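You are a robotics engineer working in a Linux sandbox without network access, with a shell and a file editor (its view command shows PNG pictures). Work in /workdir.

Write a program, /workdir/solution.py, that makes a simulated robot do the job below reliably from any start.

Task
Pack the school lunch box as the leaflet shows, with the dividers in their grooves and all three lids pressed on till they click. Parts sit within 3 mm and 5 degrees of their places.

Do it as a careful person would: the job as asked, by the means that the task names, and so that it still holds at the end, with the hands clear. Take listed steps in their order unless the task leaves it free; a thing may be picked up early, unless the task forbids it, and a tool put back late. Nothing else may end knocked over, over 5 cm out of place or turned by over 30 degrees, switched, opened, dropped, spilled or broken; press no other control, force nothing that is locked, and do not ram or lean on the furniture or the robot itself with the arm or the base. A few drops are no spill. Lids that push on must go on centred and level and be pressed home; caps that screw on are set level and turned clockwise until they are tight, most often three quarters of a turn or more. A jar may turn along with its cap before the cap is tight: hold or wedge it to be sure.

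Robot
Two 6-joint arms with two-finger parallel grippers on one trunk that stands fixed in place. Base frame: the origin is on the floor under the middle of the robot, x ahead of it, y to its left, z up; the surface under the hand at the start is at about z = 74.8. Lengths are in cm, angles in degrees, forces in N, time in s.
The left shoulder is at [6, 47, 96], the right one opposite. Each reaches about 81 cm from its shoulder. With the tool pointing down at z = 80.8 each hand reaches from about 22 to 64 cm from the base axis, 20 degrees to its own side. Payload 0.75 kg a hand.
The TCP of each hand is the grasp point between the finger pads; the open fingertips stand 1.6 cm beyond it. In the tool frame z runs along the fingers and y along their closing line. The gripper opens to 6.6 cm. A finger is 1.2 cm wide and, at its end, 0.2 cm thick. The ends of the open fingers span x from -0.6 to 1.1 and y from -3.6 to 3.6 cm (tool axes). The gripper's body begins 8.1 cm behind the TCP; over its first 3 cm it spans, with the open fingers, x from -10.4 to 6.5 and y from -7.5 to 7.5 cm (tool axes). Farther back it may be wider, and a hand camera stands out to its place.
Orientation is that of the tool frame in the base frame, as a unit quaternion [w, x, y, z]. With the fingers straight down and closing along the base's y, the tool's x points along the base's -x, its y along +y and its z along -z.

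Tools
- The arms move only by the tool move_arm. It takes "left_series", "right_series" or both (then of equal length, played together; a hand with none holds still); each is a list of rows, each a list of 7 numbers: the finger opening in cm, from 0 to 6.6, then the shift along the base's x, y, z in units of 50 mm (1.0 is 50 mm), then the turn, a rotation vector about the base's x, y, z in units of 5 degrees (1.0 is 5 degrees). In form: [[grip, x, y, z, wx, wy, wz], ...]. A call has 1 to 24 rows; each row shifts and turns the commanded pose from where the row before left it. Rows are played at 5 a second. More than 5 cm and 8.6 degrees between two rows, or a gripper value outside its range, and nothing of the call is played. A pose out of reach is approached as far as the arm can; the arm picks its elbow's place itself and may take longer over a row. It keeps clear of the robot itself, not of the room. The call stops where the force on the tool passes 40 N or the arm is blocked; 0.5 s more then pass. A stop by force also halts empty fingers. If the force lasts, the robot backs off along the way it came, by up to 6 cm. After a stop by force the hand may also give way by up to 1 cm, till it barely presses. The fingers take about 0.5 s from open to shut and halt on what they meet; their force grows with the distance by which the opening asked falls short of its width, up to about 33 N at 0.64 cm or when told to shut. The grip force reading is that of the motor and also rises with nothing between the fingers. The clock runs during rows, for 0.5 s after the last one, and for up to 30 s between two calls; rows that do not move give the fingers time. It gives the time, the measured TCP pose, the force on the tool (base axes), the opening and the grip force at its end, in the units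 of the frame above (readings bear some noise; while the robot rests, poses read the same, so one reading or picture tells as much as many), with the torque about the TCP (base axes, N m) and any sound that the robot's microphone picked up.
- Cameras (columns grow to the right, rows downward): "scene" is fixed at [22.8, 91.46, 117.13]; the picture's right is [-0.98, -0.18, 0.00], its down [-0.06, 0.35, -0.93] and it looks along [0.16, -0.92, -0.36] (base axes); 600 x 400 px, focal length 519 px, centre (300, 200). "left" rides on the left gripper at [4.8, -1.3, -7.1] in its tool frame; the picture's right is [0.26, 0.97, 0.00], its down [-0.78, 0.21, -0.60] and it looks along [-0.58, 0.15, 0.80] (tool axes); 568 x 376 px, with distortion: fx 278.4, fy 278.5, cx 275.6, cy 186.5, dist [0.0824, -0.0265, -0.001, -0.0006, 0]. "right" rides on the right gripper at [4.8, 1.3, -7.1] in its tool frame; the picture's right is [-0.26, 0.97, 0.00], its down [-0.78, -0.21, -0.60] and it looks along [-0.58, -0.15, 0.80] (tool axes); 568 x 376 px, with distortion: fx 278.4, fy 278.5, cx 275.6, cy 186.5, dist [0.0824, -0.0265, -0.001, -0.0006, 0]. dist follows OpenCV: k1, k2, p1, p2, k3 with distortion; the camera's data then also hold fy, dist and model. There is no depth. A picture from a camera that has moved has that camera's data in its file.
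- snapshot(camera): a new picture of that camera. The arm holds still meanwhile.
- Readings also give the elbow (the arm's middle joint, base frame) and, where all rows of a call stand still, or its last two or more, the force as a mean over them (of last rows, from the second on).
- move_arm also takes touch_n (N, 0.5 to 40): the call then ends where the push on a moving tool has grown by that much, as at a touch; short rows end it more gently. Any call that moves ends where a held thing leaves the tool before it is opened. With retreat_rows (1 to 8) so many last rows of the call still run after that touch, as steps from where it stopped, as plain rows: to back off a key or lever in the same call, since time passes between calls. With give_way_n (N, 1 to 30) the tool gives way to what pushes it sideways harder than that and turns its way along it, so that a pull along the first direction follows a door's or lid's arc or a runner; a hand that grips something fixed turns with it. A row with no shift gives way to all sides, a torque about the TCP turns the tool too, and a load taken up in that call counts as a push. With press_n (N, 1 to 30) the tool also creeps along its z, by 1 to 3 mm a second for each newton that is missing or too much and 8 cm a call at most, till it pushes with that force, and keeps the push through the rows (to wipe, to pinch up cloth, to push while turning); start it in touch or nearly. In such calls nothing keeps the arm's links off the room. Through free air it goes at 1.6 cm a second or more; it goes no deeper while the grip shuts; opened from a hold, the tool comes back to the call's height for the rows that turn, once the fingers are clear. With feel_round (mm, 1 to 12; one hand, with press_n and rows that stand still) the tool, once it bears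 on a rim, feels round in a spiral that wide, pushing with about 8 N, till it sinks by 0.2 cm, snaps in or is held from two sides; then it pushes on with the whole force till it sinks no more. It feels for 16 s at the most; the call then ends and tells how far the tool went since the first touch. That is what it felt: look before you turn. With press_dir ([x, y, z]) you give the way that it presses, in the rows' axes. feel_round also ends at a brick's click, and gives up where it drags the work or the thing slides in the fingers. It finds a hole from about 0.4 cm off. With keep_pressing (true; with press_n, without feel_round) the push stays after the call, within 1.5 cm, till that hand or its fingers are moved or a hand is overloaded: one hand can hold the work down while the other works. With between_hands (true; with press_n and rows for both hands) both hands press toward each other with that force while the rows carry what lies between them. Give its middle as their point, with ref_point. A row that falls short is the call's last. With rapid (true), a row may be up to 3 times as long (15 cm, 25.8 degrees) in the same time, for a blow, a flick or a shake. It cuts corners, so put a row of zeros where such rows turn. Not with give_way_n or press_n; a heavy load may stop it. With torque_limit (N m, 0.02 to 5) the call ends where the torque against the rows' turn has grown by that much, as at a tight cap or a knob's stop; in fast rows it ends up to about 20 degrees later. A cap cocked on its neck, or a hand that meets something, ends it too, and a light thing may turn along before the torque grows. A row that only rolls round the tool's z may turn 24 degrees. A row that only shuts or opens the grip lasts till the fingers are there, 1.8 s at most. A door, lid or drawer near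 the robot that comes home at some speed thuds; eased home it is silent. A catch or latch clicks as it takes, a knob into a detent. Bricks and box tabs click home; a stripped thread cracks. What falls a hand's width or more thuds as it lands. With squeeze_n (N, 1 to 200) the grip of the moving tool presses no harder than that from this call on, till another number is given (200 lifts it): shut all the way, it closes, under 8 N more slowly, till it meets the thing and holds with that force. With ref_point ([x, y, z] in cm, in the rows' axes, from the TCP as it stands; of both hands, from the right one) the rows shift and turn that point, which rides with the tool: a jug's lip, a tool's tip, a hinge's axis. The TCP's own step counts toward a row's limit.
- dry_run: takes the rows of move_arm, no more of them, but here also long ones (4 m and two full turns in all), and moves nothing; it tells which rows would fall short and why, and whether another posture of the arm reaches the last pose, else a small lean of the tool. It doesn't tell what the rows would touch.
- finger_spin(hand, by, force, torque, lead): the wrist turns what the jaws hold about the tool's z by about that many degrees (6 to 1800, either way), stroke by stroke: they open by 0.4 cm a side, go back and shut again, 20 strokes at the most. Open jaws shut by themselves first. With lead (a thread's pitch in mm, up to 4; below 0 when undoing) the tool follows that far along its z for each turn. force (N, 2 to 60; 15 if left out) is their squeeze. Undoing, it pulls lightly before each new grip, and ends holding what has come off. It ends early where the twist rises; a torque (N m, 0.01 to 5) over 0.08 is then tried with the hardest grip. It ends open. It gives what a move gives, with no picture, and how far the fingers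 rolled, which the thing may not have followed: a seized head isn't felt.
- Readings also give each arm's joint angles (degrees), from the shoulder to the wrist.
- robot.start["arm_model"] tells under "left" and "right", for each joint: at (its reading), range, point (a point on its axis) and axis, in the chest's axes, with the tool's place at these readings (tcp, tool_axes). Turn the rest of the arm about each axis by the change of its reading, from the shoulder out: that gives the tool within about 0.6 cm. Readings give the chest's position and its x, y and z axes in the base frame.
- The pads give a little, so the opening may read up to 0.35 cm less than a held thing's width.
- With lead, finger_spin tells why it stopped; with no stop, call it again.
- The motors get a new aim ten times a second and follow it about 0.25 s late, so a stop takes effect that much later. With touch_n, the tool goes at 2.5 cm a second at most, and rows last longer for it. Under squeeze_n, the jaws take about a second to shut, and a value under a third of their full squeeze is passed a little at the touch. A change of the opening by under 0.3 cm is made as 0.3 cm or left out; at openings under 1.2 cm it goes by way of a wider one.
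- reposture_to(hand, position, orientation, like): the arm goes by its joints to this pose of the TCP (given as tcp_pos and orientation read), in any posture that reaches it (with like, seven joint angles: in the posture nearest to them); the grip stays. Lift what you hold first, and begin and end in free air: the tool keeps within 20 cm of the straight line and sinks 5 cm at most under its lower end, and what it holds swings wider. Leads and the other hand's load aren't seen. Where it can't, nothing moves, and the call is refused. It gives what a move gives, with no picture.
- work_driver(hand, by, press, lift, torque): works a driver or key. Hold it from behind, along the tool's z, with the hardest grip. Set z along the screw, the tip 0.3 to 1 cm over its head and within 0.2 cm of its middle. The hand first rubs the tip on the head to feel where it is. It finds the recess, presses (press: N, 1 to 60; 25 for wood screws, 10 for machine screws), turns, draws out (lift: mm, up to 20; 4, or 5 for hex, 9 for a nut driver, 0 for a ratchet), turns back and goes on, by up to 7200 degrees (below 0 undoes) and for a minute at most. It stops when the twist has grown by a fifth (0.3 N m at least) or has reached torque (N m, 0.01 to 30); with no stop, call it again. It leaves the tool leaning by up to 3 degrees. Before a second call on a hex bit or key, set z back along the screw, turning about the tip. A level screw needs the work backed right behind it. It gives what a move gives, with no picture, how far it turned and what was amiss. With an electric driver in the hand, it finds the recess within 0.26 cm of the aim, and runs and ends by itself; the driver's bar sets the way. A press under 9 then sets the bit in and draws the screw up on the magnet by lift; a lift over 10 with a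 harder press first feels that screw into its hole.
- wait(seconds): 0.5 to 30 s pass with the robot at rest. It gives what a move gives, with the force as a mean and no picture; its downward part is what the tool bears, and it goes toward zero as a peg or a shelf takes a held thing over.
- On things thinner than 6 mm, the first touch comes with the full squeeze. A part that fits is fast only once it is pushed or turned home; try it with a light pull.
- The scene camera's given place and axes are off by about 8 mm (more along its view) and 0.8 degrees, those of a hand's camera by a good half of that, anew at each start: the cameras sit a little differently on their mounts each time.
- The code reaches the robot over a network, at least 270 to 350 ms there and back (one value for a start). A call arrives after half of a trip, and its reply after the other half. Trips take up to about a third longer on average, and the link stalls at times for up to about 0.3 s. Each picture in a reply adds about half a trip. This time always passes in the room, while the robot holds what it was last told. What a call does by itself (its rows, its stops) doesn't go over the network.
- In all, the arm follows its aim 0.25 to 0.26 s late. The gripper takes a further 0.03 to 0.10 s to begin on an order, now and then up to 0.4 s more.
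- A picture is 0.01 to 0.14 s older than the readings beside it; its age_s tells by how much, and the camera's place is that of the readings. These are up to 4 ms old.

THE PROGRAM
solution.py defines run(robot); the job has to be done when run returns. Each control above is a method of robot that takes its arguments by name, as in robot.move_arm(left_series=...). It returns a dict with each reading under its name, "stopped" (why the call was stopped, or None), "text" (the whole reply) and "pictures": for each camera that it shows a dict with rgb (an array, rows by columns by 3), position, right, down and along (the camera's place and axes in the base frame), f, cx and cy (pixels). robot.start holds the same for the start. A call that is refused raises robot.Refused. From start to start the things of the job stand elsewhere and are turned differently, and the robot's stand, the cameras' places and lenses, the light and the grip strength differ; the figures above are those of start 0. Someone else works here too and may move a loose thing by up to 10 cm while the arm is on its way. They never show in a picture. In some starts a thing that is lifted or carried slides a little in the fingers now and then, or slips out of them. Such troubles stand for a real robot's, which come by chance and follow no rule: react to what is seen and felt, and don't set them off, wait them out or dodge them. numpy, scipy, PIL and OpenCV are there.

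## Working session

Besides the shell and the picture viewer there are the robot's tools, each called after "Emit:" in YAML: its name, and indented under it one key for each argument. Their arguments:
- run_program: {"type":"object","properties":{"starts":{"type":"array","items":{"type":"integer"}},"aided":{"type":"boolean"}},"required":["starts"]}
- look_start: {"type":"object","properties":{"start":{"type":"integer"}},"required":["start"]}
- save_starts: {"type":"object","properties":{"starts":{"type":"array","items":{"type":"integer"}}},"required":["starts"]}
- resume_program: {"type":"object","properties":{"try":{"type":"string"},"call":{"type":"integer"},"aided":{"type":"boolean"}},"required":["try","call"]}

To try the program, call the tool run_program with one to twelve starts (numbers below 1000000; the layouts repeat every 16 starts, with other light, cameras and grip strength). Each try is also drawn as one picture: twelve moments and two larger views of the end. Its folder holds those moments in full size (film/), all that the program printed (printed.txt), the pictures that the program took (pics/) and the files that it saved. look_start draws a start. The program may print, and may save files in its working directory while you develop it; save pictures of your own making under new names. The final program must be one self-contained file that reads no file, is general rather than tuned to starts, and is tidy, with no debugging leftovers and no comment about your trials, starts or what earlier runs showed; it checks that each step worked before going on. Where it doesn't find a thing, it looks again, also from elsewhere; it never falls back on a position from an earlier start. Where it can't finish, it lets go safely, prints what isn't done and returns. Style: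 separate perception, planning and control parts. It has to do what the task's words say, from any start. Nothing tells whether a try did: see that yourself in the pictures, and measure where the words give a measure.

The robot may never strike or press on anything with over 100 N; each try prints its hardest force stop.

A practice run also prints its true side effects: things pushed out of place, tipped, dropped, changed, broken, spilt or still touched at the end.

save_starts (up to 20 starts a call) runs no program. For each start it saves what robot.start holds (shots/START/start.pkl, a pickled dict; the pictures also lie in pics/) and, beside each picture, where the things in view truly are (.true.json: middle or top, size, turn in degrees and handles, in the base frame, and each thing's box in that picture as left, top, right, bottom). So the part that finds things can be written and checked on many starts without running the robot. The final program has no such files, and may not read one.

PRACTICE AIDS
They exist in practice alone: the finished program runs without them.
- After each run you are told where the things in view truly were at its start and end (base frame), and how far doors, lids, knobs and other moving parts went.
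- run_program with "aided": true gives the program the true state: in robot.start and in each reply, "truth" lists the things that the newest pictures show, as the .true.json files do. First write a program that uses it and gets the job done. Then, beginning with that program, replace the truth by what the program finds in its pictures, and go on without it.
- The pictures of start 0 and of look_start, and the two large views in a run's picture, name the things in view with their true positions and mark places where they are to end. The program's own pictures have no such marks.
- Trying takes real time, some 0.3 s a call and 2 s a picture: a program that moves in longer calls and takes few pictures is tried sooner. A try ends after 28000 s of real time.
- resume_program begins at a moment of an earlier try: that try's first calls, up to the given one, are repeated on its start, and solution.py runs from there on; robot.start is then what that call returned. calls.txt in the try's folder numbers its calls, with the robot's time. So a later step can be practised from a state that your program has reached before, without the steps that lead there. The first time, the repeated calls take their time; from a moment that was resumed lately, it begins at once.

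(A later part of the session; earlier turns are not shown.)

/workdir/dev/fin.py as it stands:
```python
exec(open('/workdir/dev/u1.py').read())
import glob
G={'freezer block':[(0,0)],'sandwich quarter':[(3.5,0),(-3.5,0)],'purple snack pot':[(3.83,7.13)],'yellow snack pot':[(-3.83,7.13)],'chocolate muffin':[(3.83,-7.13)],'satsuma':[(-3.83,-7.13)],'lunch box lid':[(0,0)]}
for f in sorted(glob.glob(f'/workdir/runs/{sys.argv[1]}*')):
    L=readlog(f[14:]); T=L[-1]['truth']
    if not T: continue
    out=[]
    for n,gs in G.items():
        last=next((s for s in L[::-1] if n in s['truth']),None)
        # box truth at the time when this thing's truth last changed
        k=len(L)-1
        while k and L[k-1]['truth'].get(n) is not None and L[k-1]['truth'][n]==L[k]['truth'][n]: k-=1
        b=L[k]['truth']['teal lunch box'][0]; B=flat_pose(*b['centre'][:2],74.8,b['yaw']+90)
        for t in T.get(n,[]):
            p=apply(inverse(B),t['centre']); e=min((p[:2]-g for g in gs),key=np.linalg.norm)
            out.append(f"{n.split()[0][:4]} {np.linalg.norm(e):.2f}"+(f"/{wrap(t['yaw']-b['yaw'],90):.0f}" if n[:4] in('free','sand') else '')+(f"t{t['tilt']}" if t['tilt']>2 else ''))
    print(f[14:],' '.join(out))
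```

Emit:
run_program:
  starts: [145,147,149,150,152,154,155,156,159,151]
  aided: true

```text
start 145: the program ran to its end; ended at 2061 s after 883 calls; force stops 0; side effects: none; picture: runs/022_start145/film.png
truly, at the start (base frame, cm): teal lunch box middle [46.2, 13.8, 77.1], turned -90.0 degrees; long divider middle [34.7, 48.8, 78.0], turned 0.0 degrees; short divider middle [34.4, 34.6, 78.0], turned 0.0 degrees; long divider middle [39.0, 48.8, 78.0], turned 0.0 degrees; short divider middle [38.7, 34.6, 78.0], turned 0.0 degrees; freezer block middle [56.5, -10.6, 76.8], turned 0.0 degrees; sandwich quarter middle [31.6, -3.4, 77.4], turned -43.0 degrees; sandwich quarter middle [30.5, -31.3, 77.1], turned 174.0 degrees; purple snack pot middle [48.0, -6.6, 78.5], turned -90.0 degrees; yellow snack pot middle [48.0, -16.4, 78.5], turned -90.0 degrees; satsuma middle [40.6, -12.1, 78.0], turned -90.0 degrees; chocolate muffin middle [32.3, -16.7, 78.3], turned -159.0 degrees; purple pot lid middle [56.6, -26.2, 76.6], turned -90.0 degrees; yellow pot lid middle [48.1, -26.2, 76.6], turned -90.0 degrees; lunch box lid middle [51.4, 43.8, 78.5], turned -90.0 degrees; grey snack board middle [45.2, -16.4, 75.4], turned -90.0 degrees
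truly, at the end (base frame, cm): teal lunch box middle [37.6, 17.1, 77.1], turned -90.0 degrees; long divider middle [37.6, 20.9, 77.2], turned 90.0 degrees; short divider middle [37.6, 24.2, 77.2], turned -1.0 degrees; long divider middle [37.6, 13.3, 77.2], turned -90.0 degrees; short divider middle [37.6, 10.0, 77.2], turned 0.0 degrees; freezer block middle [37.5, 17.2, 76.0], turned 90.0 degrees; sandwich quarter middle [41.1, 17.2, 78.2], turned 90.0 degrees; sandwich quarter middle [34.0, 17.3, 78.2], turned -90.0 degrees; purple snack pot middle [41.4, 24.2, 77.7], turned -134.0 degrees; yellow snack pot middle [33.8, 24.2, 77.7], turned -45.0 degrees; satsuma middle [33.7, 10.0, 77.2], turned -45.0 degrees; chocolate muffin middle [41.3, 10.1, 77.5], turned 156.0 degrees; purple pot lid middle [41.4, 24.2, 80.2], turned -45.0 degrees; yellow pot lid middle [33.8, 24.2, 80.3], turned -73.0 degrees; lunch box lid middle [37.6, 17.1, 81.2], turned -90.0 degrees; white draining board middle [46.0, 43.8, 76.0], turned -90.0 degrees
The lunch box is packed and closed.

start 147: the program ran to its end; ended at 2022 s after 900 calls; force stops 0; side effects: none; picture: runs/022_start147/film.png
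truly, at the start (base frame, cm): teal lunch box middle [46.2, 3.8, 77.1], turned -90.0 degrees; long divider middle [34.1, 39.1, 78.0], turned -2.0 degrees; short divider middle [33.5, 24.9, 78.0], turned -2.0 degrees; long divider middle [38.4, 39.0, 78.0], turned -2.0 degrees; short divider middle [37.8, 24.8, 78.0], turned -2.0 degrees; freezer block middle [57.5, -20.4, 76.8], turned 0.0 degrees; sandwich quarter middle [35.2, -15.7, 77.4], turned -90.0 degrees; sandwich quarter middle [31.4, -41.3, 76.9], turned -99.0 degrees; purple snack pot middle [31.1, 2.3, 77.3], turned -95.0 degrees; yellow snack pot middle [49.0, -26.2, 78.5], turned -90.0 degrees; satsuma middle [41.6, -21.9, 78.0], turned -90.0 degrees; chocolate muffin middle [33.5, -23.6, 78.3], turned -140.0 degrees; purple pot lid middle [57.5, -36.0, 76.6], turned -90.0 degrees; yellow pot lid middle [49.0, -36.0, 76.6], turned -90.0 degrees; lunch box lid middle [50.7, 33.7, 78.5], turned -92.0 degrees; white draining board middle [45.5, 33.8, 76.0], turned -92.0 degrees
truly, at the end (base frame, cm): teal lunch box middle [37.1, 2.4, 77.1], turned -90.0 degrees; long divider middle [37.1, -1.4, 77.2], turned -90.0 degrees; short divider middle [37.2, 9.6, 77.2], turned 0.0 degrees; long divider middle [37.1, 6.3, 77.2], turned 90.0 degrees; short divider middle [37.1, -4.7, 77.2], turned 0.0 degrees; freezer block middle [37.0, 2.4, 76.0], turned -90.0 degrees; sandwich quarter middle [40.6, 2.5, 78.2], turned -90.0 degrees; sandwich quarter middle [33.7, 2.5, 78.2], turned -90.0 degrees; purple snack pot middle [40.9, 9.5, 77.7], turned -64.0 degrees; satsuma middle [33.2, -4.7, 77.2], turned -76.0 degrees; chocolate muffin middle [40.9, -4.8, 77.5], turned -140.0 degrees; purple pot lid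 middle [40.9, 9.5, 80.2], turned -3.0 degrees; yellow pot lid middle [33.5, 9.5, 80.2], turned 0.0 degrees; lunch box lid middle [37.1, 2.4, 81.1], turned -90.0 degrees; white draining board middle [45.5, 33.8, 76.0], turned -92.0 degrees; grey snack board middle [46.2, -26.2, 75.4], turned -90.0 degrees
The lunch box is packed and closed.

start 149: the program ran to its end; ended at 1986 s after 865 calls; force stops 0; side effects: none; picture: runs/022_start149/film.png
truly, at the start (base frame, cm): teal lunch box middle [46.2, 3.8, 77.1], turned -90.0 degrees; long divider middle [34.7, 38.8, 78.0], turned 0.0 degrees; short divider middle [34.4, 24.6, 78.0], turned 0.0 degrees; long divider middle [39.0, 38.8, 78.0], turned 0.0 degrees; short divider middle [38.7, 24.6, 78.0], turned 0.0 degrees; freezer block middle [56.2, -20.8, 76.8], turned 3.0 degrees; sandwich quarter middle [31.0, -14.8, 77.4], turned -8.0 degrees; sandwich quarter middle [34.7, -38.1, 77.4], turned -87.0 degrees; purple snack pot middle [47.6, -17.2, 78.5], turned -87.0 degrees; yellow snack pot middle [48.0, -27.0, 78.5], turned -87.0 degrees; satsuma middle [28.7, -30.5, 77.0], turned 156.0 degrees; chocolate muffin middle [40.8, -31.6, 78.3], turned -87.0 degrees; purple pot lid middle [56.9, -36.4, 76.6], turned -87.0 degrees; yellow pot lid middle [48.4, -36.8, 76.6], turned -87.0 degrees; lunch box lid middle [51.4, 33.8, 78.5], turned -90.0 degrees; grey snack board middle [45.2, -27.1, 75.4], turned -87.0 degrees
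truly, at the end (base frame, cm): teal lunch box middle [37.7, 2.7, 77.1], turned -87.0 degrees; long divider middle [37.5, 6.6, 77.2], turned 93.0 degrees; short divider middle [37.3, 9.8, 77.2], turned 2.0 degrees; long divider middle [37.9, -1.1, 77.2], turned -87.0 degrees; short divider middle [38.1, -4.4, 77.2], turned 2.0 degrees; freezer block middle [37.6, 2.6, 76.0], turned -87.0 degrees; sandwich quarter middle [41.1, 2.9, 78.2], turned -87.0 degrees; sandwich quarter middle [34.2, 2.6, 78.2], turned 93.0 degrees; purple snack pot middle [41.1, 10.0, 77.7], turned -25.0 degrees; satsuma middle [34.2, -4.5, 77.2], turned 57.0 degrees; chocolate muffin middle [41.8, -4.2, 77.5], turned -69.0 degrees; purple pot lid middle [41.1, 10.0, 80.3], turned 6.0 degrees; yellow pot lid middle [33.6, 9.6, 80.2], turned 6.0 degrees; lunch box lid middle [37.7, 2.7, 81.1], turned -87.0 degrees; white draining board middle [46.4, 33.8, 76.0], turned -90.0 degrees; grey snack board middle [45.2, -27.1, 75.4], turned -87.0 degrees
The lunch box is packed and closed.

start 150: the program ran to its end; ended at 1908 s after 821 calls; force stops 0; side effects: none; picture: runs/022_start150/film.png
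truly, at the start (base frame, cm): teal lunch box middle [46.2, 3.8, 77.1], turned -90.0 degrees; long divider middle [33.8, 41.2, 78.0], turned 3.0 degrees; short divider middle [34.2, 27.0, 78.0], turned 3.0 degrees; long divider middle [38.1, 41.4, 78.0], turned 3.0 degrees; short divider middle [38.5, 27.2, 78.0], turned 3.0 degrees; freezer block middle [57.5, -20.4, 76.8], turned 0.0 degrees; sandwich quarter middle [33.4, -12.9, 77.4], turned 52.0 degrees; sandwich quarter middle [32.7, -39.5, 77.4], turned 34.0 degrees; purple snack pot middle [49.0, -16.4, 78.5], turned -90.0 degrees; yellow snack pot middle [49.0, -26.2, 78.5], turned -90.0 degrees; satsuma middle [33.7, -23.9, 78.0], turned -122.0 degrees; chocolate muffin middle [41.6, -30.5, 78.3], turned -90.0 degrees; purple pot lid middle [57.5, -36.0, 76.6], turned -90.0 degrees; yellow pot lid middle [49.0, -36.0, 76.6], turned -90.0 degrees; lunch box lid middle [50.8, 37.0, 78.5], turned -87.0 degrees; grey snack board middle [46.2, -26.2, 75.4], turned -90.0 degrees
truly, at the end (base frame, cm): teal lunch box middle [37.4, 1.4, 77.1], turned -88.0 degrees; long divider middle [37.5, -2.5, 77.2], turned -88.0 degrees; short divider middle [37.1, 8.6, 77.2], turned 3.0 degrees; long divider middle [37.2, 5.2, 77.2], turned 92.0 degrees; short divider middle [37.7, -5.8, 77.2], turned 3.0 degrees; freezer block middle [37.4, 1.4, 76.0], turned -88.0 degrees; sandwich quarter middle [40.8, 1.4, 78.2], turned 92.0 degrees; sandwich quarter middle [33.9, 1.2, 78.2], turned -88.0 degrees; purple snack pot middle [40.9, 8.6, 77.7], turned -26.0 degrees; satsuma middle [33.9, -5.9, 77.2], turned -121.0 degrees; chocolate muffin middle [41.5, -5.6, 77.5], turned -59.0 degrees; purple pot lid middle [40.9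, 8.6, 80.2], turned 0.0 degrees; yellow pot lid middle [33.3, 8.3, 80.3], turned 3.0 degrees; lunch box lid middle [37.4, 1.4, 81.1], turned -88.0 degrees; white draining board middle [45.5, 36.8, 76.0], turned -87.0 degrees; grey snack board middle [46.2, -26.2, 75.4], turned -90.0 degrees
The lunch box is packed and closed.

start 152: the program ran to its end; ended at 2015 s after 879 calls; force stops 0; side effects: none; picture: runs/022_start152/film.png
truly, at the start (base frame, cm): teal lunch box middle [46.2, 3.8, 77.1], turned -90.0 degrees; long divider middle [34.7, 38.8, 78.0], turned 0.0 degrees; short divider middle [34.4, 24.6, 78.0], turned 0.0 degrees; long divider middle [39.0, 38.8, 78.0], turned 0.0 degrees; short divider middle [38.7, 24.6, 78.0], turned 0.0 degrees; freezer block middle [57.5, -20.4, 76.8], turned 0.0 degrees; sandwich quarter middle [35.2, -15.7, 77.4], turned -90.0 degrees; sandwich quarter middle [30.2, -40.2, 77.0], turned 4.0 degrees; purple snack pot middle [30.4, -1.8, 77.3], turned 75.0 degrees; yellow snack pot middle [49.0, -26.2, 78.5], turned -90.0 degrees; satsuma middle [41.6, -21.9, 78.0], turned -90.0 degrees; chocolate muffin middle [41.6, -30.5, 78.3], turned -90.0 degrees; purple pot lid middle [57.5, -36.0, 76.6], turned -90.0 degrees; yellow pot lid middle [32.5, -25.0, 76.6], turned 17.0 degrees; lunch box lid middle [51.4, 33.8, 78.5], turned -90.0 degrees; grey snack board middle [46.2, -26.2, 75.4], turned -90.0 degrees
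truly, at the end (base frame, cm): teal lunch box middle [37.6, 1.9, 77.1], turned -90.0 degrees; long divider middle [37.6, 5.8, 77.2], turned 90.0 degrees; short divider middle [37.6, 9.1, 77.2], turned 0.0 degrees; long divider middle [37.6, -1.9, 77.2], turned -90.0 degrees; short divider middle [37.6, -5.2, 77.2], turned 0.0 degrees; freezer block middle [37.4, 1.8, 76.0], turned -90.0 degrees; sandwich quarter middle [41.1, 1.9, 78.2], turned -89.0 degrees; sandwich quarter middle [34.2, 1.9, 78.2], turned 91.0 degrees; purple snack pot middle [41.5, 9.0, 77.7], turned 103.0 degrees; satsuma middle [33.8, -5.3, 77.2], turned -75.0 degrees; chocolate muffin middle [41.4, -5.2, 77.5], turned -74.0 degrees; purple pot lid middle [41.5, 9.0, 80.2], turned 4.0 degrees; yellow pot lid middle [33.9, 9.2, 80.2], turned 92.0 degrees; lunch box lid middle [37.6, 1.9, 81.1], turned -90.0 degrees; white draining board middle [46.4, 33.8, 76.0], turned -90.0 degrees; grey snack board middle [46.2, -26.2, 75.4], turned -90.0 degrees
The lunch box is packed and closed.

start 154: the program ran to its end; ended at 965 s after 338 calls; force stops 0; side effects: none; picture: runs/022_start154/film.png
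truly, at the start (base frame, cm): teal lunch box middle [51.2, -6.2, 77.1], turned -90.0 degrees; long divider middle [39.7, 28.8, 78.0], turned 0.0 degrees; short divider middle [39.4, 14.6, 78.0], turned 0.0 degrees; long divider middle [44.0, 28.8, 78.0], turned 0.0 degrees; short divider middle [43.7, 14.6, 78.0], turned 0.0 degrees; freezer block middle [62.5, -30.4, 76.8], turned 0.0 degrees; sandwich quarter middle [37.8, -17.0, 76.2], turned -172.0 degrees; sandwich quarter middle [37.4, -51.1, 77.0], turned 90.0 degrees; purple snack pot middle [38.0, -25.0, 78.5], turned 78.0 degrees; yellow snack pot middle [54.0, -36.2, 78.5], turned -90.0 degrees; satsuma middle [46.6, -31.9, 78.0], turned -90.0 degrees; chocolate muffin middle [46.6, -40.5, 78.3], turned -90.0 degrees; purple pot lid middle [38.2, -35.6, 76.6], turned 169.0 degrees; yellow pot lid middle [54.0, -46.0, 76.6], turned -90.0 degrees; lunch box lid middle [56.4, 23.8, 78.5], turned -90.0 degrees; white draining board middle [51.2, 23.8, 76.0], turned -90.0 degrees
truly, at the end (base frame, cm): teal lunch box middle [41.5, -2.0, 77.1], turned -91.0 degrees; long divider middle [39.6, 28.8, 78.1], turned 0.0 degrees; short divider middle [39.4, 14.6, 78.0], turned 0.0 degrees; long divider middle [42.0, 28.4, 78.1], turned 0.0 degrees; short divider middle [43.7, 14.6, 78.0], turned 0.0 degrees; freezer block middle [62.5, -30.4, 76.8], turned 0.0 degrees; sandwich quarter middle [53.9, -27.2, 77.4], turned 59.0 degrees; sandwich quarter middle [37.4, -51.1, 77.0], turned 90.0 degrees; purple snack pot middle [38.0, -25.0, 78.5], turned 78.0 degrees; yellow snack pot middle [54.0, -36.2, 78.5], turned -90.0 degrees; satsuma middle [46.6, -31.9, 78.0], turned -90.0 degrees; chocolate muffin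 middle [46.6, -40.5, 78.3], turned -90.0 degrees; purple pot lid middle [38.2, -35.6, 76.6], turned 169.0 degrees; yellow pot lid middle [54.0, -46.0, 76.6], turned -90.0 degrees; lunch box lid middle [56.4, 23.8, 78.5], turned -90.0 degrees; grey snack board middle [51.2, -36.2, 75.4], turned -90.0 degrees
Giving up: the long divider isn't to be seen.
Not done: long divider, long divider, short divider, short divider, freezer block, sandwich, sandwich, purple pot, yellow pot, purple pot lid, yellow pot lid, muffin, satsuma, box lid.

start 155: the program ran to its end; ended at 1994 s after 859 calls; force stops 0; side effects: none; picture: runs/022_start155/film.png
truly, at the start (base frame, cm): teal lunch box middle [51.2, -1.2, 77.1], turned -90.0 degrees; long divider middle [39.7, 33.8, 78.0], turned 0.0 degrees; short divider middle [39.4, 19.6, 78.0], turned 0.0 degrees; long divider middle [44.0, 33.8, 78.0], turned 0.0 degrees; short divider middle [43.7, 19.6, 78.0], turned 0.0 degrees; freezer block middle [61.8, -25.4, 76.8], turned -3.0 degrees; sandwich quarter middle [38.0, -19.3, 77.4], turned -38.0 degrees; sandwich quarter middle [37.0, -45.0, 77.0], turned 177.0 degrees; purple snack pot middle [53.5, -21.0, 78.5], turned -93.0 degrees; yellow snack pot middle [53.1, -30.8, 78.5], turned -93.0 degrees; satsuma middle [35.5, -9.3, 76.8], turned -63.0 degrees; chocolate muffin middle [35.9, -30.5, 78.3], turned -130.0 degrees; purple pot lid middle [61.1, -40.9, 76.6], turned -93.0 degrees; yellow pot lid middle [52.7, -40.6, 76.6], turned -93.0 degrees; lunch box lid middle [56.4, 28.8, 78.5], turned -90.0 degrees; grey snack board middle [50.3, -30.7, 75.4], turned -93.0 degrees
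truly, at the end (base frame, cm): teal lunch box middle [42.5, 0.8, 77.1], turned -91.0 degrees; long divider middle [42.3, -3.1, 77.2], turned -91.0 degrees; short divider middle [42.5, 7.9, 77.2], turned -1.0 degrees; long divider middle [42.5, 4.6, 77.2], turned 89.0 degrees; short divider middle [42.3, -6.4, 77.2], turned 0.0 degrees; freezer block middle [42.3, 0.7, 76.0], turned -91.0 degrees; sandwich quarter middle [39.1, 0.8, 78.2], turned -90.0 degrees; sandwich quarter middle [45.9, 0.6, 78.2], turned -90.0 degrees; purple snack pot middle [46.3, 7.8, 77.7], turned -36.0 degrees; yellow snack pot middle [38.7, 8.0, 77.7], turned -18.0 degrees; satsuma middle [38.6, -6.3, 77.2], turned -63.0 degrees; chocolate muffin middle [46.2, -6.5, 77.5], turned -88.0 degrees; purple pot lid middle [46.3, 7.8, 80.2], turned -1.0 degrees; yellow pot lid middle [38.7, 8.0, 80.2], turned -91.0 degrees; lunch box lid middle [42.5, 0.8, 81.1], turned -91.0 degrees; grey snack board middle [50.3, -30.7, 75.4], turned -93.0 degrees
The lunch box is packed and closed.

start 156: the program ran to its end; ended at 1525 s after 646 calls; force stops 0; side effects: none; picture: runs/022_start156/film.png
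truly, at the start (base frame, cm): teal lunch box middle [56.2, 8.8, 77.1], turned -90.0 degrees; long divider middle [44.7, 43.8, 78.0], turned 0.0 degrees; short divider middle [44.4, 29.6, 78.0], turned 0.0 degrees; long divider middle [49.0, 43.8, 78.0], turned 0.0 degrees; short divider middle [48.7, 29.6, 78.0], turned 0.0 degrees; freezer block middle [67.5, -15.4, 76.8], turned 0.0 degrees; sandwich quarter middle [43.1, -1.9, 76.2], turned -20.0 degrees; purple snack pot middle [59.0, -11.4, 78.5], turned -90.0 degrees; yellow snack pot middle [59.0, -21.2, 78.5], turned -90.0 degrees; satsuma middle [51.6, -16.9, 78.0], turned -90.0 degrees; chocolate muffin middle [42.9, -21.3, 78.3], turned 106.0 degrees; purple pot lid middle [67.5, -31.0, 76.6], turned -90.0 degrees; yellow pot lid middle [59.0, -31.0, 76.6], turned -90.0 degrees; lunch box lid middle [61.4, 38.8, 78.5], turned -90.0 degrees; white draining board middle [56.2, 38.8, 76.0], turned -90.0 degrees
truly, at the end (base frame, cm): teal lunch box middle [47.4, 13.6, 77.1], turned -91.0 degrees; long divider middle [47.4, 9.8, 77.2], turned -91.0 degrees; short divider middle [47.5, 20.8, 77.2], turned -1.0 degrees; long divider middle [47.5, 17.4, 77.2], turned 89.0 degrees; short divider middle [47.4, 6.4, 77.2], turned -1.0 degrees; freezer block middle [47.4, 13.6, 76.0], turned -91.0 degrees; sandwich quarter middle [44.3, -0.5, 76.2], turned -79.0 degrees; sandwich quarter middle [50.9, 13.6, 78.2], turned 86.0 degrees; purple snack pot middle [62.2, 3.8, 77.4], turned -90.0 degrees; yellow snack pot middle [69.6, 21.3, 77.3], turned -30.0 degrees; satsuma middle [51.6, -16.9, 78.0], turned -90.0 degrees; chocolate muffin middle [42.9, -21.3, 78.3], turned 106.0 degrees; purple pot lid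 middle [67.5, -31.0, 76.6], turned -90.0 degrees; yellow pot lid middle [59.0, -31.0, 76.6], turned -90.0 degrees; lunch box lid middle [61.4, 38.8, 78.5], turned -90.0 degrees; white draining board middle [56.3, 38.8, 76.0], turned -90.0 degrees
Giving up: the sandwich can't be put in its place.
Not done: sandwich, purple pot, yellow pot, purple pot lid, yellow pot lid, muffin, satsuma, box lid.

start 159: the program ran to its end; ended at 2199 s after 924 calls; force stops 0; side effects: none; picture: runs/022_start159/film.png
truly, at the start (base frame, cm): teal lunch box middle [46.2, -6.2, 77.1], turned -90.0 degrees; long divider middle [34.7, 28.8, 78.0], turned 0.0 degrees; short divider middle [34.4, 14.6, 78.0], turned 0.0 degrees; long divider middle [39.0, 28.8, 78.0], turned 0.0 degrees; short divider middle [38.7, 14.6, 78.0], turned 0.0 degrees; freezer block middle [56.9, -30.6, 76.8], turned -1.0 degrees; sandwich quarter middle [34.6, -25.6, 77.4], turned -91.0 degrees; sandwich quarter middle [31.0, -50.7, 77.2], turned 134.0 degrees; purple snack pot middle [30.5, -2.4, 77.3], turned -99.0 degrees; yellow snack pot middle [48.3, -36.3, 78.5], turned -91.0 degrees; satsuma middle [30.2, -16.7, 76.8], turned -120.0 degrees; chocolate muffin middle [40.8, -40.5, 78.3], turned -91.0 degrees; purple pot lid middle [56.7, -46.2, 76.6], turned -91.0 degrees; yellow pot lid middle [33.9, -35.7, 76.6], turned -179.0 degrees; lunch box lid middle [51.4, 23.8, 78.5], turned -90.0 degrees; grey snack board middle [45.5, -36.2, 75.4], turned -91.0 degrees
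truly, at the end (base frame, cm): teal lunch box middle [37.6, -1.7, 77.1], turned -89.0 degrees; long divider middle [37.6, -5.6, 77.2], turned -89.0 degrees; short divider middle [37.5, 5.4, 77.2], turned 1.0 degrees; long divider middle [37.6, 2.1, 77.2], turned 91.0 degrees; short divider middle [37.7, -8.8, 77.2], turned 1.0 degrees; freezer block middle [37.5, -1.7, 76.0], turned -89.0 degrees; sandwich quarter middle [41.0, -1.7, 78.2], turned -89.0 degrees; sandwich quarter middle [34.1, -1.8, 78.2], turned 91.0 degrees; purple snack pot middle [41.4, 5.4, 77.7], turned -68.0 degrees; yellow snack pot middle [33.7, 5.3, 77.7], turned -14.0 degrees; satsuma middle [33.9, -9.0, 77.2], turned -118.0 degrees; chocolate muffin middle [41.5, -8.7, 77.5], turned -46.0 degrees; purple pot lid middle [41.4, 5.4, 80.3], turned 0.0 degrees; yellow pot lid middle [33.7, 5.3, 80.2], turned -72.0 degrees; lunch box lid middle [37.6, -1.7, 81.1], turned -89.0 degrees; grey snack board middle [45.5, -36.2, 75.4], turned -91.0 degrees
The lunch box is packed and closed.

start 151: the program ran to its end; ended at 1968 s after 835 calls; force stops 0; side effects: none; picture: runs/022_start151/film.png
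truly, at the start (base frame, cm): teal lunch box middle [46.2, 3.8, 77.1], turned -90.0 degrees; long divider middle [34.7, 38.8, 78.0], turned 0.0 degrees; short divider middle [34.4, 24.6, 78.0], turned 0.0 degrees; long divider middle [39.0, 38.8, 78.0], turned 0.0 degrees; short divider middle [38.7, 24.6, 78.0], turned 0.0 degrees; freezer block middle [56.8, -21.2, 76.8], turned -1.0 degrees; sandwich quarter middle [32.4, -6.5, 76.2], turned -47.0 degrees; sandwich quarter middle [29.4, -37.5, 77.0], turned 179.0 degrees; purple snack pot middle [48.4, -17.1, 78.5], turned -91.0 degrees; yellow snack pot middle [48.3, -26.9, 78.5], turned -91.0 degrees; satsuma middle [31.6, -26.7, 78.0], turned -85.0 degrees; chocolate muffin middle [40.8, -31.1, 78.3], turned -91.0 degrees; purple pot lid middle [56.6, -36.8, 76.6], turned -91.0 degrees; yellow pot lid middle [48.1, -36.7, 76.6], turned -91.0 degrees; lunch box lid middle [51.4, 33.8, 78.5], turned -90.0 degrees; grey snack board middle [45.5, -26.8, 75.4], turned -91.0 degrees
truly, at the end (base frame, cm): teal lunch box middle [37.8, -0.9, 77.1], turned -87.0 degrees; long divider middle [37.9, -4.8, 77.2], turned -87.0 degrees; short divider middle [37.5, 6.3, 77.2], turned 2.0 degrees; long divider middle [37.6, 2.9, 77.2], turned 93.0 degrees; short divider middle [38.1, -8.0, 77.2], turned 3.0 degrees; freezer block middle [37.6, -1.0, 76.0], turned -88.0 degrees; sandwich quarter middle [41.2, -0.8, 78.2], turned -87.0 degrees; sandwich quarter middle [34.2, -1.0, 78.2], turned -88.0 degrees; purple snack pot middle [41.3, 6.4, 77.7], turned -89.0 degrees; satsuma middle [34.3, -8.3, 77.2], turned -84.0 degrees; chocolate muffin middle [41.9, -7.9, 77.5], turned -60.0 degrees; purple pot lid middle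 [41.3, 6.4, 80.2], turned 4.0 degrees; yellow pot lid middle [33.7, 6.1, 80.2], turned -73.0 degrees; lunch box lid middle [37.8, -0.9, 81.1], turned -87.0 degrees; white draining board middle [46.2, 33.8, 76.0], turned -90.0 degrees; grey snack board middle [45.5, -26.8, 75.4], turned -91.0 degrees
The lunch box is packed and closed.
```

```bash
cd /workdir; python3 dev/fin.py 022; cat dev/sum.sh; bash dev/sum.sh 022 200 12
```

```text
022_start145 free 0.14/0 sand 0.10/0 sand 0.22/0 purp 0.04 yell 0.04 choc 0.18 sats 0.08 lunc 0.00
022_start147 free 0.10/0 sand 0.10/0 sand 0.14/0 purp 0.04 yell 0.23 choc 0.08 sats 0.08 lunc 0.00
022_start149 free 0.14/0 sand 0.10/0 sand 0.08/0 purp 0.06 yell 0.10 choc 0.10 sats 0.13 lunc 0.00
022_start150 free 0.00/0 sand 0.16/0 sand 0.08/0 purp 0.10 yell 0.09 choc 0.02 sats 0.09 lunc 0.00
022_start151 free 0.22/-1 sand 0.13/0 sand 0.13/-1 purp 0.05 yell 0.13 choc 0.13 sats 0.09 lunc 0.00
022_start152 free 0.22/0 sand 0.00/1 sand 0.10/1 purp 0.08 yell 0.21 choc 0.04 sats 0.08 lunc 0.00
022_start154 free 26.71/0 sand 21.02/-31 sand 46.07/0t20 purp 31.02 yell 37.72 choc 28.45 sats 18.59 lunc 30.45
022_start155 free 0.22/0 sand 0.12/1 sand 0.17/1 purp 0.17 yell 0.10 choc 0.10 sats 0.07 lunc 0.00
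022_start156 free 0.00/0 sand 14.17/12 sand 0.06/-3 purp 19.69t83 yell 25.71 choc 28.65 sats 18.59 lunc 29.23
022_start159 free 0.10/0 sand 0.12/0 sand 0.04/0 purp 0.13 yell 0.08 choc 0.08 sats 0.10 lunc 0.00
#!/bin/bash
# summary of a batch
for d in /workdir/runs/$1_*; do echo "== ${d##*/} $(grep END $d/notes.txt | cut -c1-60)"; grep -E "PRINT|found|REPLY|Traceback|Error|anchor" $d/notes.txt | grep -v "heard: snap" | cut -c1-${2:-170} | awk '{k=$0; $1="";$2=""; if(c[$0]++<2) print k}' | head -${3:-14}; done
== 022_start145  609  2061 END real 2484 cpu 142 pictures 274 MB 197
  24   137 found 21 []
 609  2061 PRINT The lunch box is packed and closed.
== 022_start147  609  2022 END real 2439 cpu 134 pictures 291 MB 202
  24   137 found 21 []
 609  2022 PRINT The lunch box is packed and closed.
== 022_start149  582  1986 END real 2472 cpu 139 pictures 283 MB 194
  23   129 found 20 []
 141   522 PRINT Going on after a mishap: the short divider missed its grooves.
 582  1986 PRINT The lunch box is packed and closed.
== 022_start150  544  1908 END real 2301 cpu 123 pictures 277 MB 192
  22   128 found 19 []
 544  1908 PRINT The lunch box is packed and closed.
== 022_start151  548  1968 END real 2405 cpu 137 pictures 287 MB 208
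  28   173 found 24 []
 162   636 PRINT Going on after a mishap: the short divider missed its grooves.
 548  1968 PRINT The lunch box is packed and closed.
== 022_start152  585  2015 END real 2456 cpu 167 pictures 294 MB 215
  30   188 found 26 []
 585  2015 PRINT The lunch box is packed and closed.
== 022_start154  195   964 END real 1195 cpu 211 pictures 143 MB 236
  24   133 found 20 []
  67   268  REPLY stopped in row 5 (left hand): the held thing left the tool; the commanded pose is now the measured one
  67   268  anchor
  68   269 PRINT Going on after a mishap: the long divider slipped out of the fingers.
 101   425 found 59 [('long divider', 0)]
 131   572 found 87 [('long divider', 0)]
 162   804 found 115 [('long divider', 0)]
 193   956 found 143 [('long divider', 0)]
 193   956 PRINT Giving up: the long divider isn't to be seen.
 195   964 PRINT Not done: long divider, long divider, short divider, short divider, freezer block, sandwich, sandwich, purple pot, yellow pot, purple pot lid, yellow pot lid, muffin, satsuma, box lid
== 022_start155  584  1994 END real 2363 cpu 127 pictures 275 MB 189
  22   126 found 19 [('sandwich', 3, '[ 0.47 -0.2  -0.  ]', 11, 17)]
 293  1029 found 154 []
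 366  1267 PRINT Going on after a mishap: the yellow pot lid isn't where it should be.
 370  1285 found 188 []
 584  1994 PRINT The lunch box is packed and closed.
== 022_start156  442  1525 END real 1912 cpu 156 pictures 204 MB 215
  22   125 found 20 []
 219   754   REPLY stopped in row 9 (left hand): the held thing left the tool; the commanded pose is now the measured one
 219   754 PRINT Going on after a mishap: the purple pot slipped out of the fingers.
 219   754  anchor
 250   893 found 139 [('purple pot', 0)]
 370  1266 found 186 []
 379  1295   REPLY stopped in row 5 (right hand): the held thing left the tool; the commanded pose is now the measured one
 379  1295   anchor
 380  1296 PRINT Going on after a mishap: the sandwich slipped out of the fingers.
 386  1321 found 192 []
 386  1321 PRINT Going on after a mishap: the sandwich can't be reached.
 400  1369 PRINT Going on after a mishap: the sandwich is in the way and can't be set aside.
== 022_start159  619  2199 END real 2603 cpu 149 pictures 305 MB 191
  22   126 found 19 []
 315  1161 found 173 []
 385  1406 found 211 []
 619  2199 PRINT The lunch box is packed and closed.
```

```bash
cd /workdir; cat dev/nt.sh; cat dev/trace.py; bash dev/nt.sh 022_start145 560 610 200 | tail -50
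```

```text
#!/bin/bash
# nt.sh run from to : notes without routine tracking lines
awk -v a=$2 -v b=$3 '$1>=a && $1<=b' /workdir/runs/$1/notes.txt | grep -v "servo\|  go \| True [0-9]*/\| None [0-9]*/\|  grip .* 0 -> 0.0\|^ *[0-9]* *[0-9]* DONE" | sed 's/the commanded pose is now the measured one//; s/  */ /g' | cut -c1-${4:-170}


# ---------------------------------------------------------------- development tracing
import pickle, time, traceback, resource
np.set_printoptions(precision=2, suppress=True, linewidth=200)
class Trace:
    NAMES={'lunch box':'teal lunch box','sandwich':'sandwich quarter','purple pot':'purple snack pot','yellow pot':'yellow snack pot','muffin':'chocolate muffin','box lid':'lunch box lid','closed purple pot':'purple snack pot','closed yellow pot':'yellow snack pot'}
    def __init__(s): s.f=open('notes.txt','w'); s.truth={}; s.log=[]; s.t=0; s.calls=0; s.depth=0; s.t0=time.time(); s.npic=0; s.scene=None
    def note(s,*a): print(f'{s.calls:4d} {s.t:5.0f}'+' '*s.depth,*a,file=s.f); s.f.flush()
    def take(s,r):
        names={t['name'] for t in r.get('truth',[])}
        for n in names: s.truth[n]=[t for t in r['truth'] if t['name']==n]
    def true(s,thing):
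        ts=s.truth.get(s.NAMES.get(thing.kind.name,thing.kind.name))
        return min(ts,key=lambda t:np.linalg.norm(np.array(t['centre'])-thing.middle)) if ts else None
    def rel(s,thing):
        t=s.true(thing); b=s.true(s.scene.box)
        if not t or not b: return ''
        B=flat_pose(*b['centre'][:2],74.8,b['yaw']+90)
        if thing is s.scene.box: return f"true {t['centre'][:2]} {t['yaw']+90:.0f} est {thing.place[:2]} {yaw_of(thing.pose):.1f}"
        L=inverse(s.scene.box.pose)@thing.pose
        return f"true {apply(inverse(B),t['centre'])} foot {t['foot_top_z'][0]-74.8:.1f} y{t['yaw']:.0f} t{t['tilt']} est {apply(inverse(s.scene.box.pose),thing.middle)} y{yaw_of(L):.1f} t{tilt_of(L):.1f}"
TR=Trace(); note=TR.note
class Spy:
    def __init__(s,robot): s.r=robot; s.start=robot.start; s.Refused=robot.Refused; TR.take(robot.start)
    def __getattr__(s,name):
        def call(**kw):
            r=getattr(s.r,name)(**kw); TR.calls+=name!='snapshot'; TR.t=r.get('t',TR.t); TR.take(r)
            if name=='snapshot': TR.npic+=1
            else:
                x=[l for l in r['text'].split('\n') if not l.startswith(('t:','left_','right_','chest','stops so','left joints allow','right joints allow')) and l.strip()]
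                if x: note('REPLY',' | '.join(x)[:330])
            return r
        return call
def short(v):
    if isinstance(v,Thing): return v.kind.name
    if isinstance(v,(Arm,Hand)): return v.side
    if isinstance(v,Grasp): y,l=yaw_and_lean(v.hold); return f'<{v.side} c{v.cost:.1f} at{v.hold[:2,3]} y{y:.0f} l{-l[1]:.0f} t{yaw_of(v.first_turn):.0f},{yaw_of(v.last_turn):.0f}>'
    if isinstance(v,Goal): return f'goal{v.local[:3,3]}'
    if isinstance(v,np.ndarray) and v.shape==(4,4): return f'P{v[:3,3]}'
    if isinstance(v,(list,tuple)): return '['+','.join(short(x) for x in v[:6])+']'
    if isinstance(v,(Scene,View)): return ''
    return str(v)[:60]
def traced(owner,name,after=None,head=True):
    f=owner[name] if isinstance(owner,dict) else getattr(owner,name); skip=0 if isinstance(owner,dict) else 1
    def g(*a,**k):
        if head: note(name,*[short(x) for x in a[skip:]]); TR.depth+=1
        try: r=f(*a,**k)
        except Exception as e:
            if head: TR.depth-=1; note('!!',name,repr(e)[:200])
            raise
        if head: TR.depth-=1
        if after: after(r,*a,**k)
        return r
    if isinstance(owner,dict): owner[name]=g
    else: setattr(owner,name,g)
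def _view(r,s,arm):
    _fits.clear()
    sc=s.scene; TR.scene=sc; d=r.picture.data
    TR.log.append(dict(side=arm.side,call=TR.calls,c={**d,'rgb':None},warmth=arm.hand.warmth,cam=arm.hand.camera.pose,
        tools={k:(h.tool.pose,h.opening) for k,h in sc.hands.items()},things=[(t.kind.name,t.pose,t.sightings) for t in sc.things],truth=dict(TR.truth),mats=[m.pose for m in sc.mats]))
    with open('log.pkls','ab') as f: pickle.dump(TR.log[-1],f)
    TR.log[-1]=dict(side=arm.side)
traced(Mover,'view',_view,False)
_fits=[]
def _fit(r,*a,**k): _fits.append(r)
traced(View,'fit',_fit,False)
def _track(r,s,view,thing):
    f=_fits[-1] if len(_fits)==1 else max(_fits[-3:],key=lambda f:f.matched); n=len(_fits); _fits.clear()
    if r is False or (r is None and f.expected>=(20 if f.visible>.2 else 55)) or (r and s.holder(thing)):
        note(f'  #{len(TR.log)-1}',TR.log[-1]['side'][0],thing.kind.name,r,f'{f.matched}/{f.expected} v{f.visible:.2f}',TR.rel(thing) if r else '')
traced(Scene,'track',_track,False)
def _adopt(r,s,view,thing,c): _fits.clear(); note(f'  #{len(TR.log)-1} adopt',thing.kind.name,f'm{max(x[0] for x in c):.2f}',thing.place,f'y{yaw_of(thing.pose):.0f} t{tilt_of(thing.pose):.0f}',(TR.true(thing) or {}).get('centre',''))
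traced(Scene,'adopt',_adopt,False)
traced(Scene,'locate_fingers',lambda r,s,h,p:note('fingers',r,step_of(inverse(camera_mount(h.side))@h.camera.local)),False)
traced(TableMap,'mat',lambda r,*a:note('mat',r[0][:2,3],'%.0f %.2f'%(yaw_of(r[0]),r[1])),False)
traced(Scene,'settle_mats',lambda r,s,m:note('mats',r,'edges %.1f %.1f'%(s.near_edge,s.far_edge),[t['centre'] for n in ('white draining board','grey snack board') for t in TR.truth.get(n,[])]),False)
def _go(r,s,target,*a,**k):
    e=(s.pose-target)[:3,3]
    if np.abs(e).max()>.3: note('  go',s.side,'err',e,s.reply[s.side+'_ft_force'])
traced(Arm,'go',_go,False)
traced(Arm,'set_grip',lambda r,s,w,*a,**k:note('  grip',s.side,w,'->',s.hand.opening,s.reply[s.side+'_finger_force']) if w==0 else None,False)
traced(Arm,'push',lambda r,s,f:note('  push',f,s.pose[:3,3]),False)
traced(Arm,'anchor')
for n in ('take','set_down','slot_in','drag','shift','slide','press'): traced(Handler,n)
traced(Handler,'servo',lambda r,s,arm,goal,off,*a:note('  servo',step_of(inverse(goal.pose@off)@arm.hand.held.pose)),False)
traced(Handler,'cover'); traced(Job,'uncover'); traced(Job,'review')
_ends=Goal.ends
def ends(s,d):
    r=_ends(s,d)
    if TR.scene.holder(d): note('  ends',r.ravel(),TR.rel(d))
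    return r
Goal.ends=ends
_let_go=Handler.let_go
def let_go(s,arm,goal,fall):
    t=arm.hand.held
    if goal.base: s.mover.view(arm) if DEVLOOK else 0; note('LETGO',t.kind.name,'fall %.2f'%fall,TR.rel(t))
    _let_go(s,arm,goal,fall)
Handler.let_go=let_go; DEVLOOK=True
traced(Handler,'inspect',lambda r,s,t:note('INSPECT',t.kind.name,TR.rel(t)),False)
traced(Surveyor,'calibrate',lambda r,s,arm:note('offsets',arm.hand.flange.offsets,'w%.2f'%arm.hand.warmth,TR.rel(s.scene.box)))
def _census(ts):
    out=[]; b=TR.true(TR.scene.box)
    for t in ts:
        x=TR.true(t) if t.sightings else None
        if not x or not b: out.append((t.kind.name,t.sightings)); continue
        e=t.middle-x['centre']-np.r_[TR.scene.box.place[:2]-b['centre'][:2],0]
        if t.sightings<3 or np.linalg.norm(e[:2])>1.1 or abs(e[2])>.4 or abs(tilt_of(t.pose)-x['tilt'])>5: out.append((t.kind.name,t.sightings,str(e),round(tilt_of(t.pose)),x['tilt']))
    note('found',len(TR.log),out)
traced(Surveyor,'look_for',lambda r,s,ts,*a,**k:_census(ts))
traced(Surveyor,'begin',lambda r,s:_census(s.scene.parts),False)
traced(Job,'pack',lambda r,s,st:note('DONE',st.thing.kind.name,TR.rel(st.thing)),False)
for n in ('move_to','put_back'): traced(Job,n)
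_print=print
def print(*a,**k):
    if 'file' not in k: note('PRINT',*a)
    if 'file' in k or not str(a[0]).startswith('Going on'): _print(*a,**k)
_run=run
def run(robot):
    try: _run(Spy(robot))
    except Exception: note(traceback.format_exc()); _print('CRASH',traceback.format_exc()[-600:])
    finally:
        note('END real',round(time.time()-TR.t0),'cpu',round(time.process_time()),'pictures',TR.npic,'MB',resource.getrusage(resource.RUSAGE_SELF).ru_maxrss//1024); pickle.dump(TR.moves,open('moves.pkl','wb'))
TR.moves=[]
_follow=Arm.follow
def follow(s,path,pace=3.5,free=True,**k):
    rec=dict(side=s.side,call=TR.calls,start=s.hand.flange.readings.copy(),target=s.hand.readings_for(path[-1]),terms=s.joints.terms.copy(),free=free,pace=pace,held=s.hand.held and s.hand.held.kind.name)
    play=s.play
    def p(commands,**o): rec['commands']=np.array([joints_for(s.side,c) for c in commands]); return play(commands,**o)
    s.play=p
    try: r=_follow(s,path,pace,free,**k)
    finally: del s.play
    rec.update(end=s.hand.flange.readings.copy(),stopped=r,force=s.reply[s.side+'_ft_force']); TR.moves.append(rec); return r
Arm.follow=follow
 563 1900 INSPECT closed yellow pot true [-3.7 7. 2.9] foot 0.4 y-45 t0 est [-3.78 7.05 3.19] y-45.4 t0.0
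 563 1900 DONE closed yellow pot true [-3.7 7. 2.9] foot 0.4 y-45 t0 est [-3.78 7.05 3.19] y-45.4 t0.0
 567 1918 INSPECT muffin true [ 3.7 -7.1 2.7] foot 0.4 y156 t0 est [ 3.81 -7.07 2.58] y60.1 t0.2
 567 1918 DONE muffin true [ 3.7 -7.1 2.7] foot 0.4 y156 t0 est [ 3.81 -7.07 2.58] y60.1 t0.2
 571 1936 INSPECT satsuma true [-3.9 -7.1 2.4] foot 0.4 y-45 t0 est [-3.85 -7.12 2.37] y60.0 t0.1
 571 1936 DONE satsuma true [-3.9 -7.1 2.4] foot 0.4 y-45 t0 est [-3.85 -7.12 2.37] y60.0 t0.1
 571 1936 take box lid <left c0.3 at[0.45 0. ] y0 l-0 t180,180>
 577 1954 grip left 0 -> 1.53 33.1
 578 1957 cover left goal[0. 0. 3.9]
 587 1994 LETGO box lid fall 0.00 true [0. 0. 6.7] foot 4.0 y-90 t1 est [ 0.1 -0.08 6.42] y-89.9 t0.1
 593 2013 INSPECT box lid true [0. 0. 6.4] foot 3.9 y-90 t0 est [0.03 0.03 6.35] y-89.9 t0.5
 593 2013 press box lid [10,15,20,26]
 601 2036 push 10 [38.7 17.05 85.42]
 602 2038 REPLY heard: snap
 603 2040 push 15 [38.88 17.15 85.51]
 608 2056 INSPECT box lid true [0. 0. 6.4] foot 3.9 y-90 t0 est [0.02 0.04 6.32] y-90.1 t0.6
 609 2061 PRINT The lunch box is packed and closed.
 609 2061 END real 2484 cpu 142 pictures 274 MB 197
```

View /workdir/runs/022_start154/film.png

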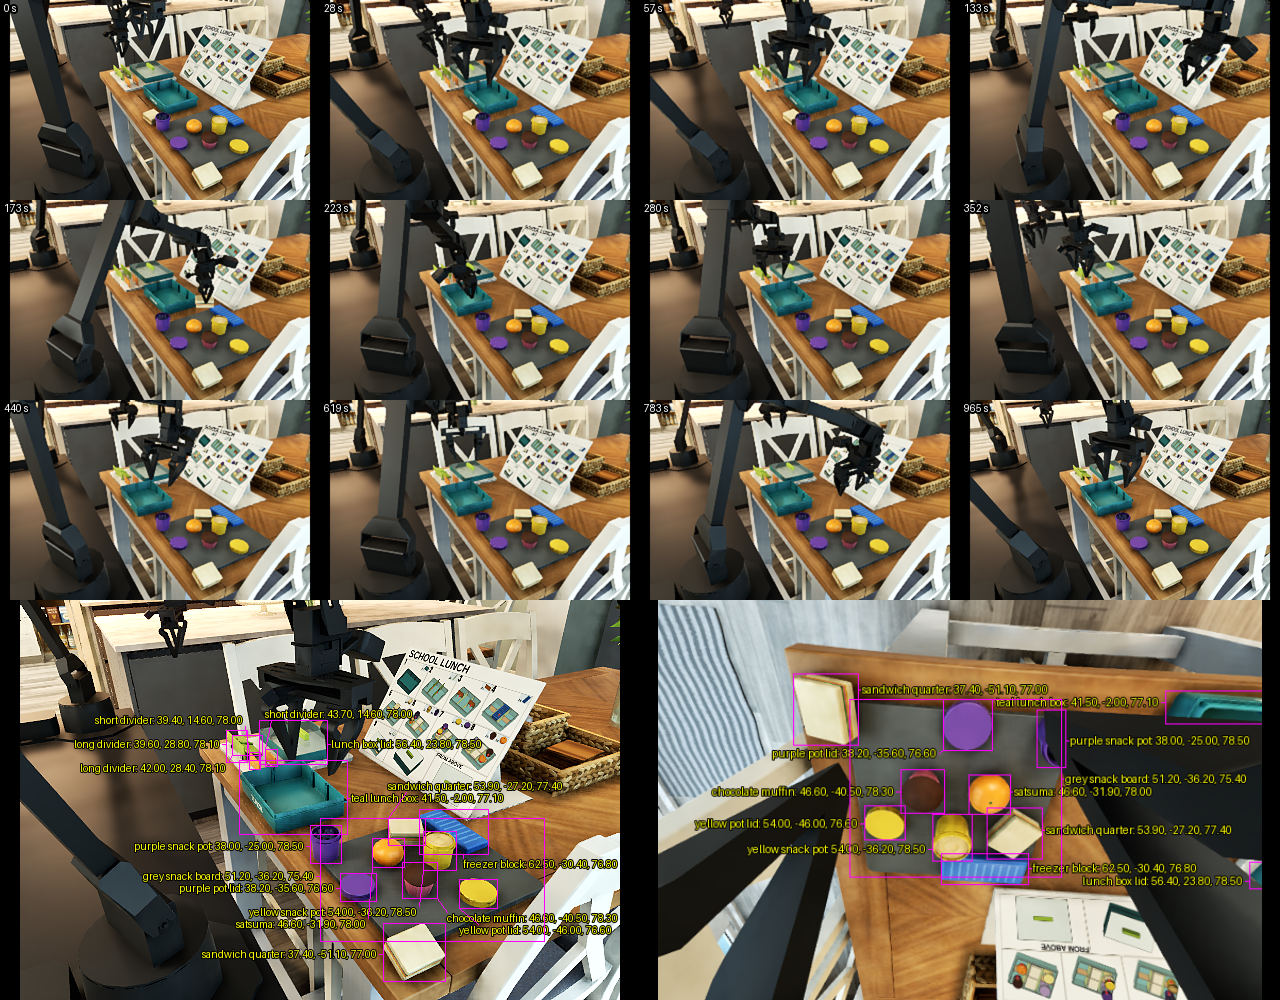

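```bash
cd /workdir; grep -n "snap\|push\|INSPECT.*lid" runs/022_start145/notes.txt | cut -c1-170; echo; bash dev/nt.sh 022_start154 55 105 200 | head -50
```

```text
201: 367  1290 INSPECT purple pot lid true [3.8 6.9 5.5] foot 4.9 y-45 t0 est [3.73 7.04 5.53] y-60.2 t1.6
204: 373  1307  REPLY heard: snap
205: 374  1308    push 10 [42.03 24.21 82.45]
206: 379  1323 INSPECT purple pot lid true [3.6 6.9 5.4] foot 4.8 y-45 t0 est [3.57 7.01 5.46] y-60.2 t0.6
233: 436  1498 INSPECT yellow pot lid true [-3.7  6.6  5.5] foot 4.9 y-72 t0 est [-3.78  6.69  5.55] y-74.7 t1.2
236: 443  1516    push 10 [34.55 23.84 82.49]
237: 444  1518  REPLY heard: snap
238: 445  1520    push 15 [34.49 23.88 82.49]
239: 450  1534 INSPECT yellow pot lid true [-3.8  6.6  5.5] foot 4.9 y-72 t0 est [-3.84  6.7   5.56] y-74.7 t1.4
317: 593  2013 INSPECT box lid true [0.  0.  6.4] foot 3.9 y-90 t0 est [0.03 0.03 6.35] y-89.9 t0.5
320: 601  2036    push 10 [38.7  17.05 85.42]
321: 602  2038  REPLY heard: snap
322: 603  2040    push 15 [38.88 17.15 85.51]
323: 608  2056 INSPECT box lid true [0.  0.  6.4] foot 3.9 y-90 t0 est [0.02 0.04 6.32] y-90.1 t0.6

 59 244 INSPECT lunch box true [41.5, -2.0] -1 est [41.74 -1.64] -0.6
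 59 244 take long divider <left c2.4 at[-2.12 0. ] y0 l20 t0,0>
 61 251 #28 adopt long divider m1.02 [43.83 29. 76. ] y-89 t0 [44.0, 28.8, 78.0]
 65 262 grip left 0 -> 0.2 22.8
 66 264 slot_in left goal[0. 3.6 0.33]
 67 268 REPLY stopped in row 5 (left hand): the held thing left the tool; 
 67 268 anchor
 68 269 !! slot_in Trouble('the long divider slipped out of the fingers')
 68 269 PRINT Going on after a mishap: the long divider slipped out of the fingers.
 68 269 look_for [long divider] [43.87 29.06 82.95]
 101 425 found 59 [('long divider', 0)]
 101 425 look_for [long divider]
```

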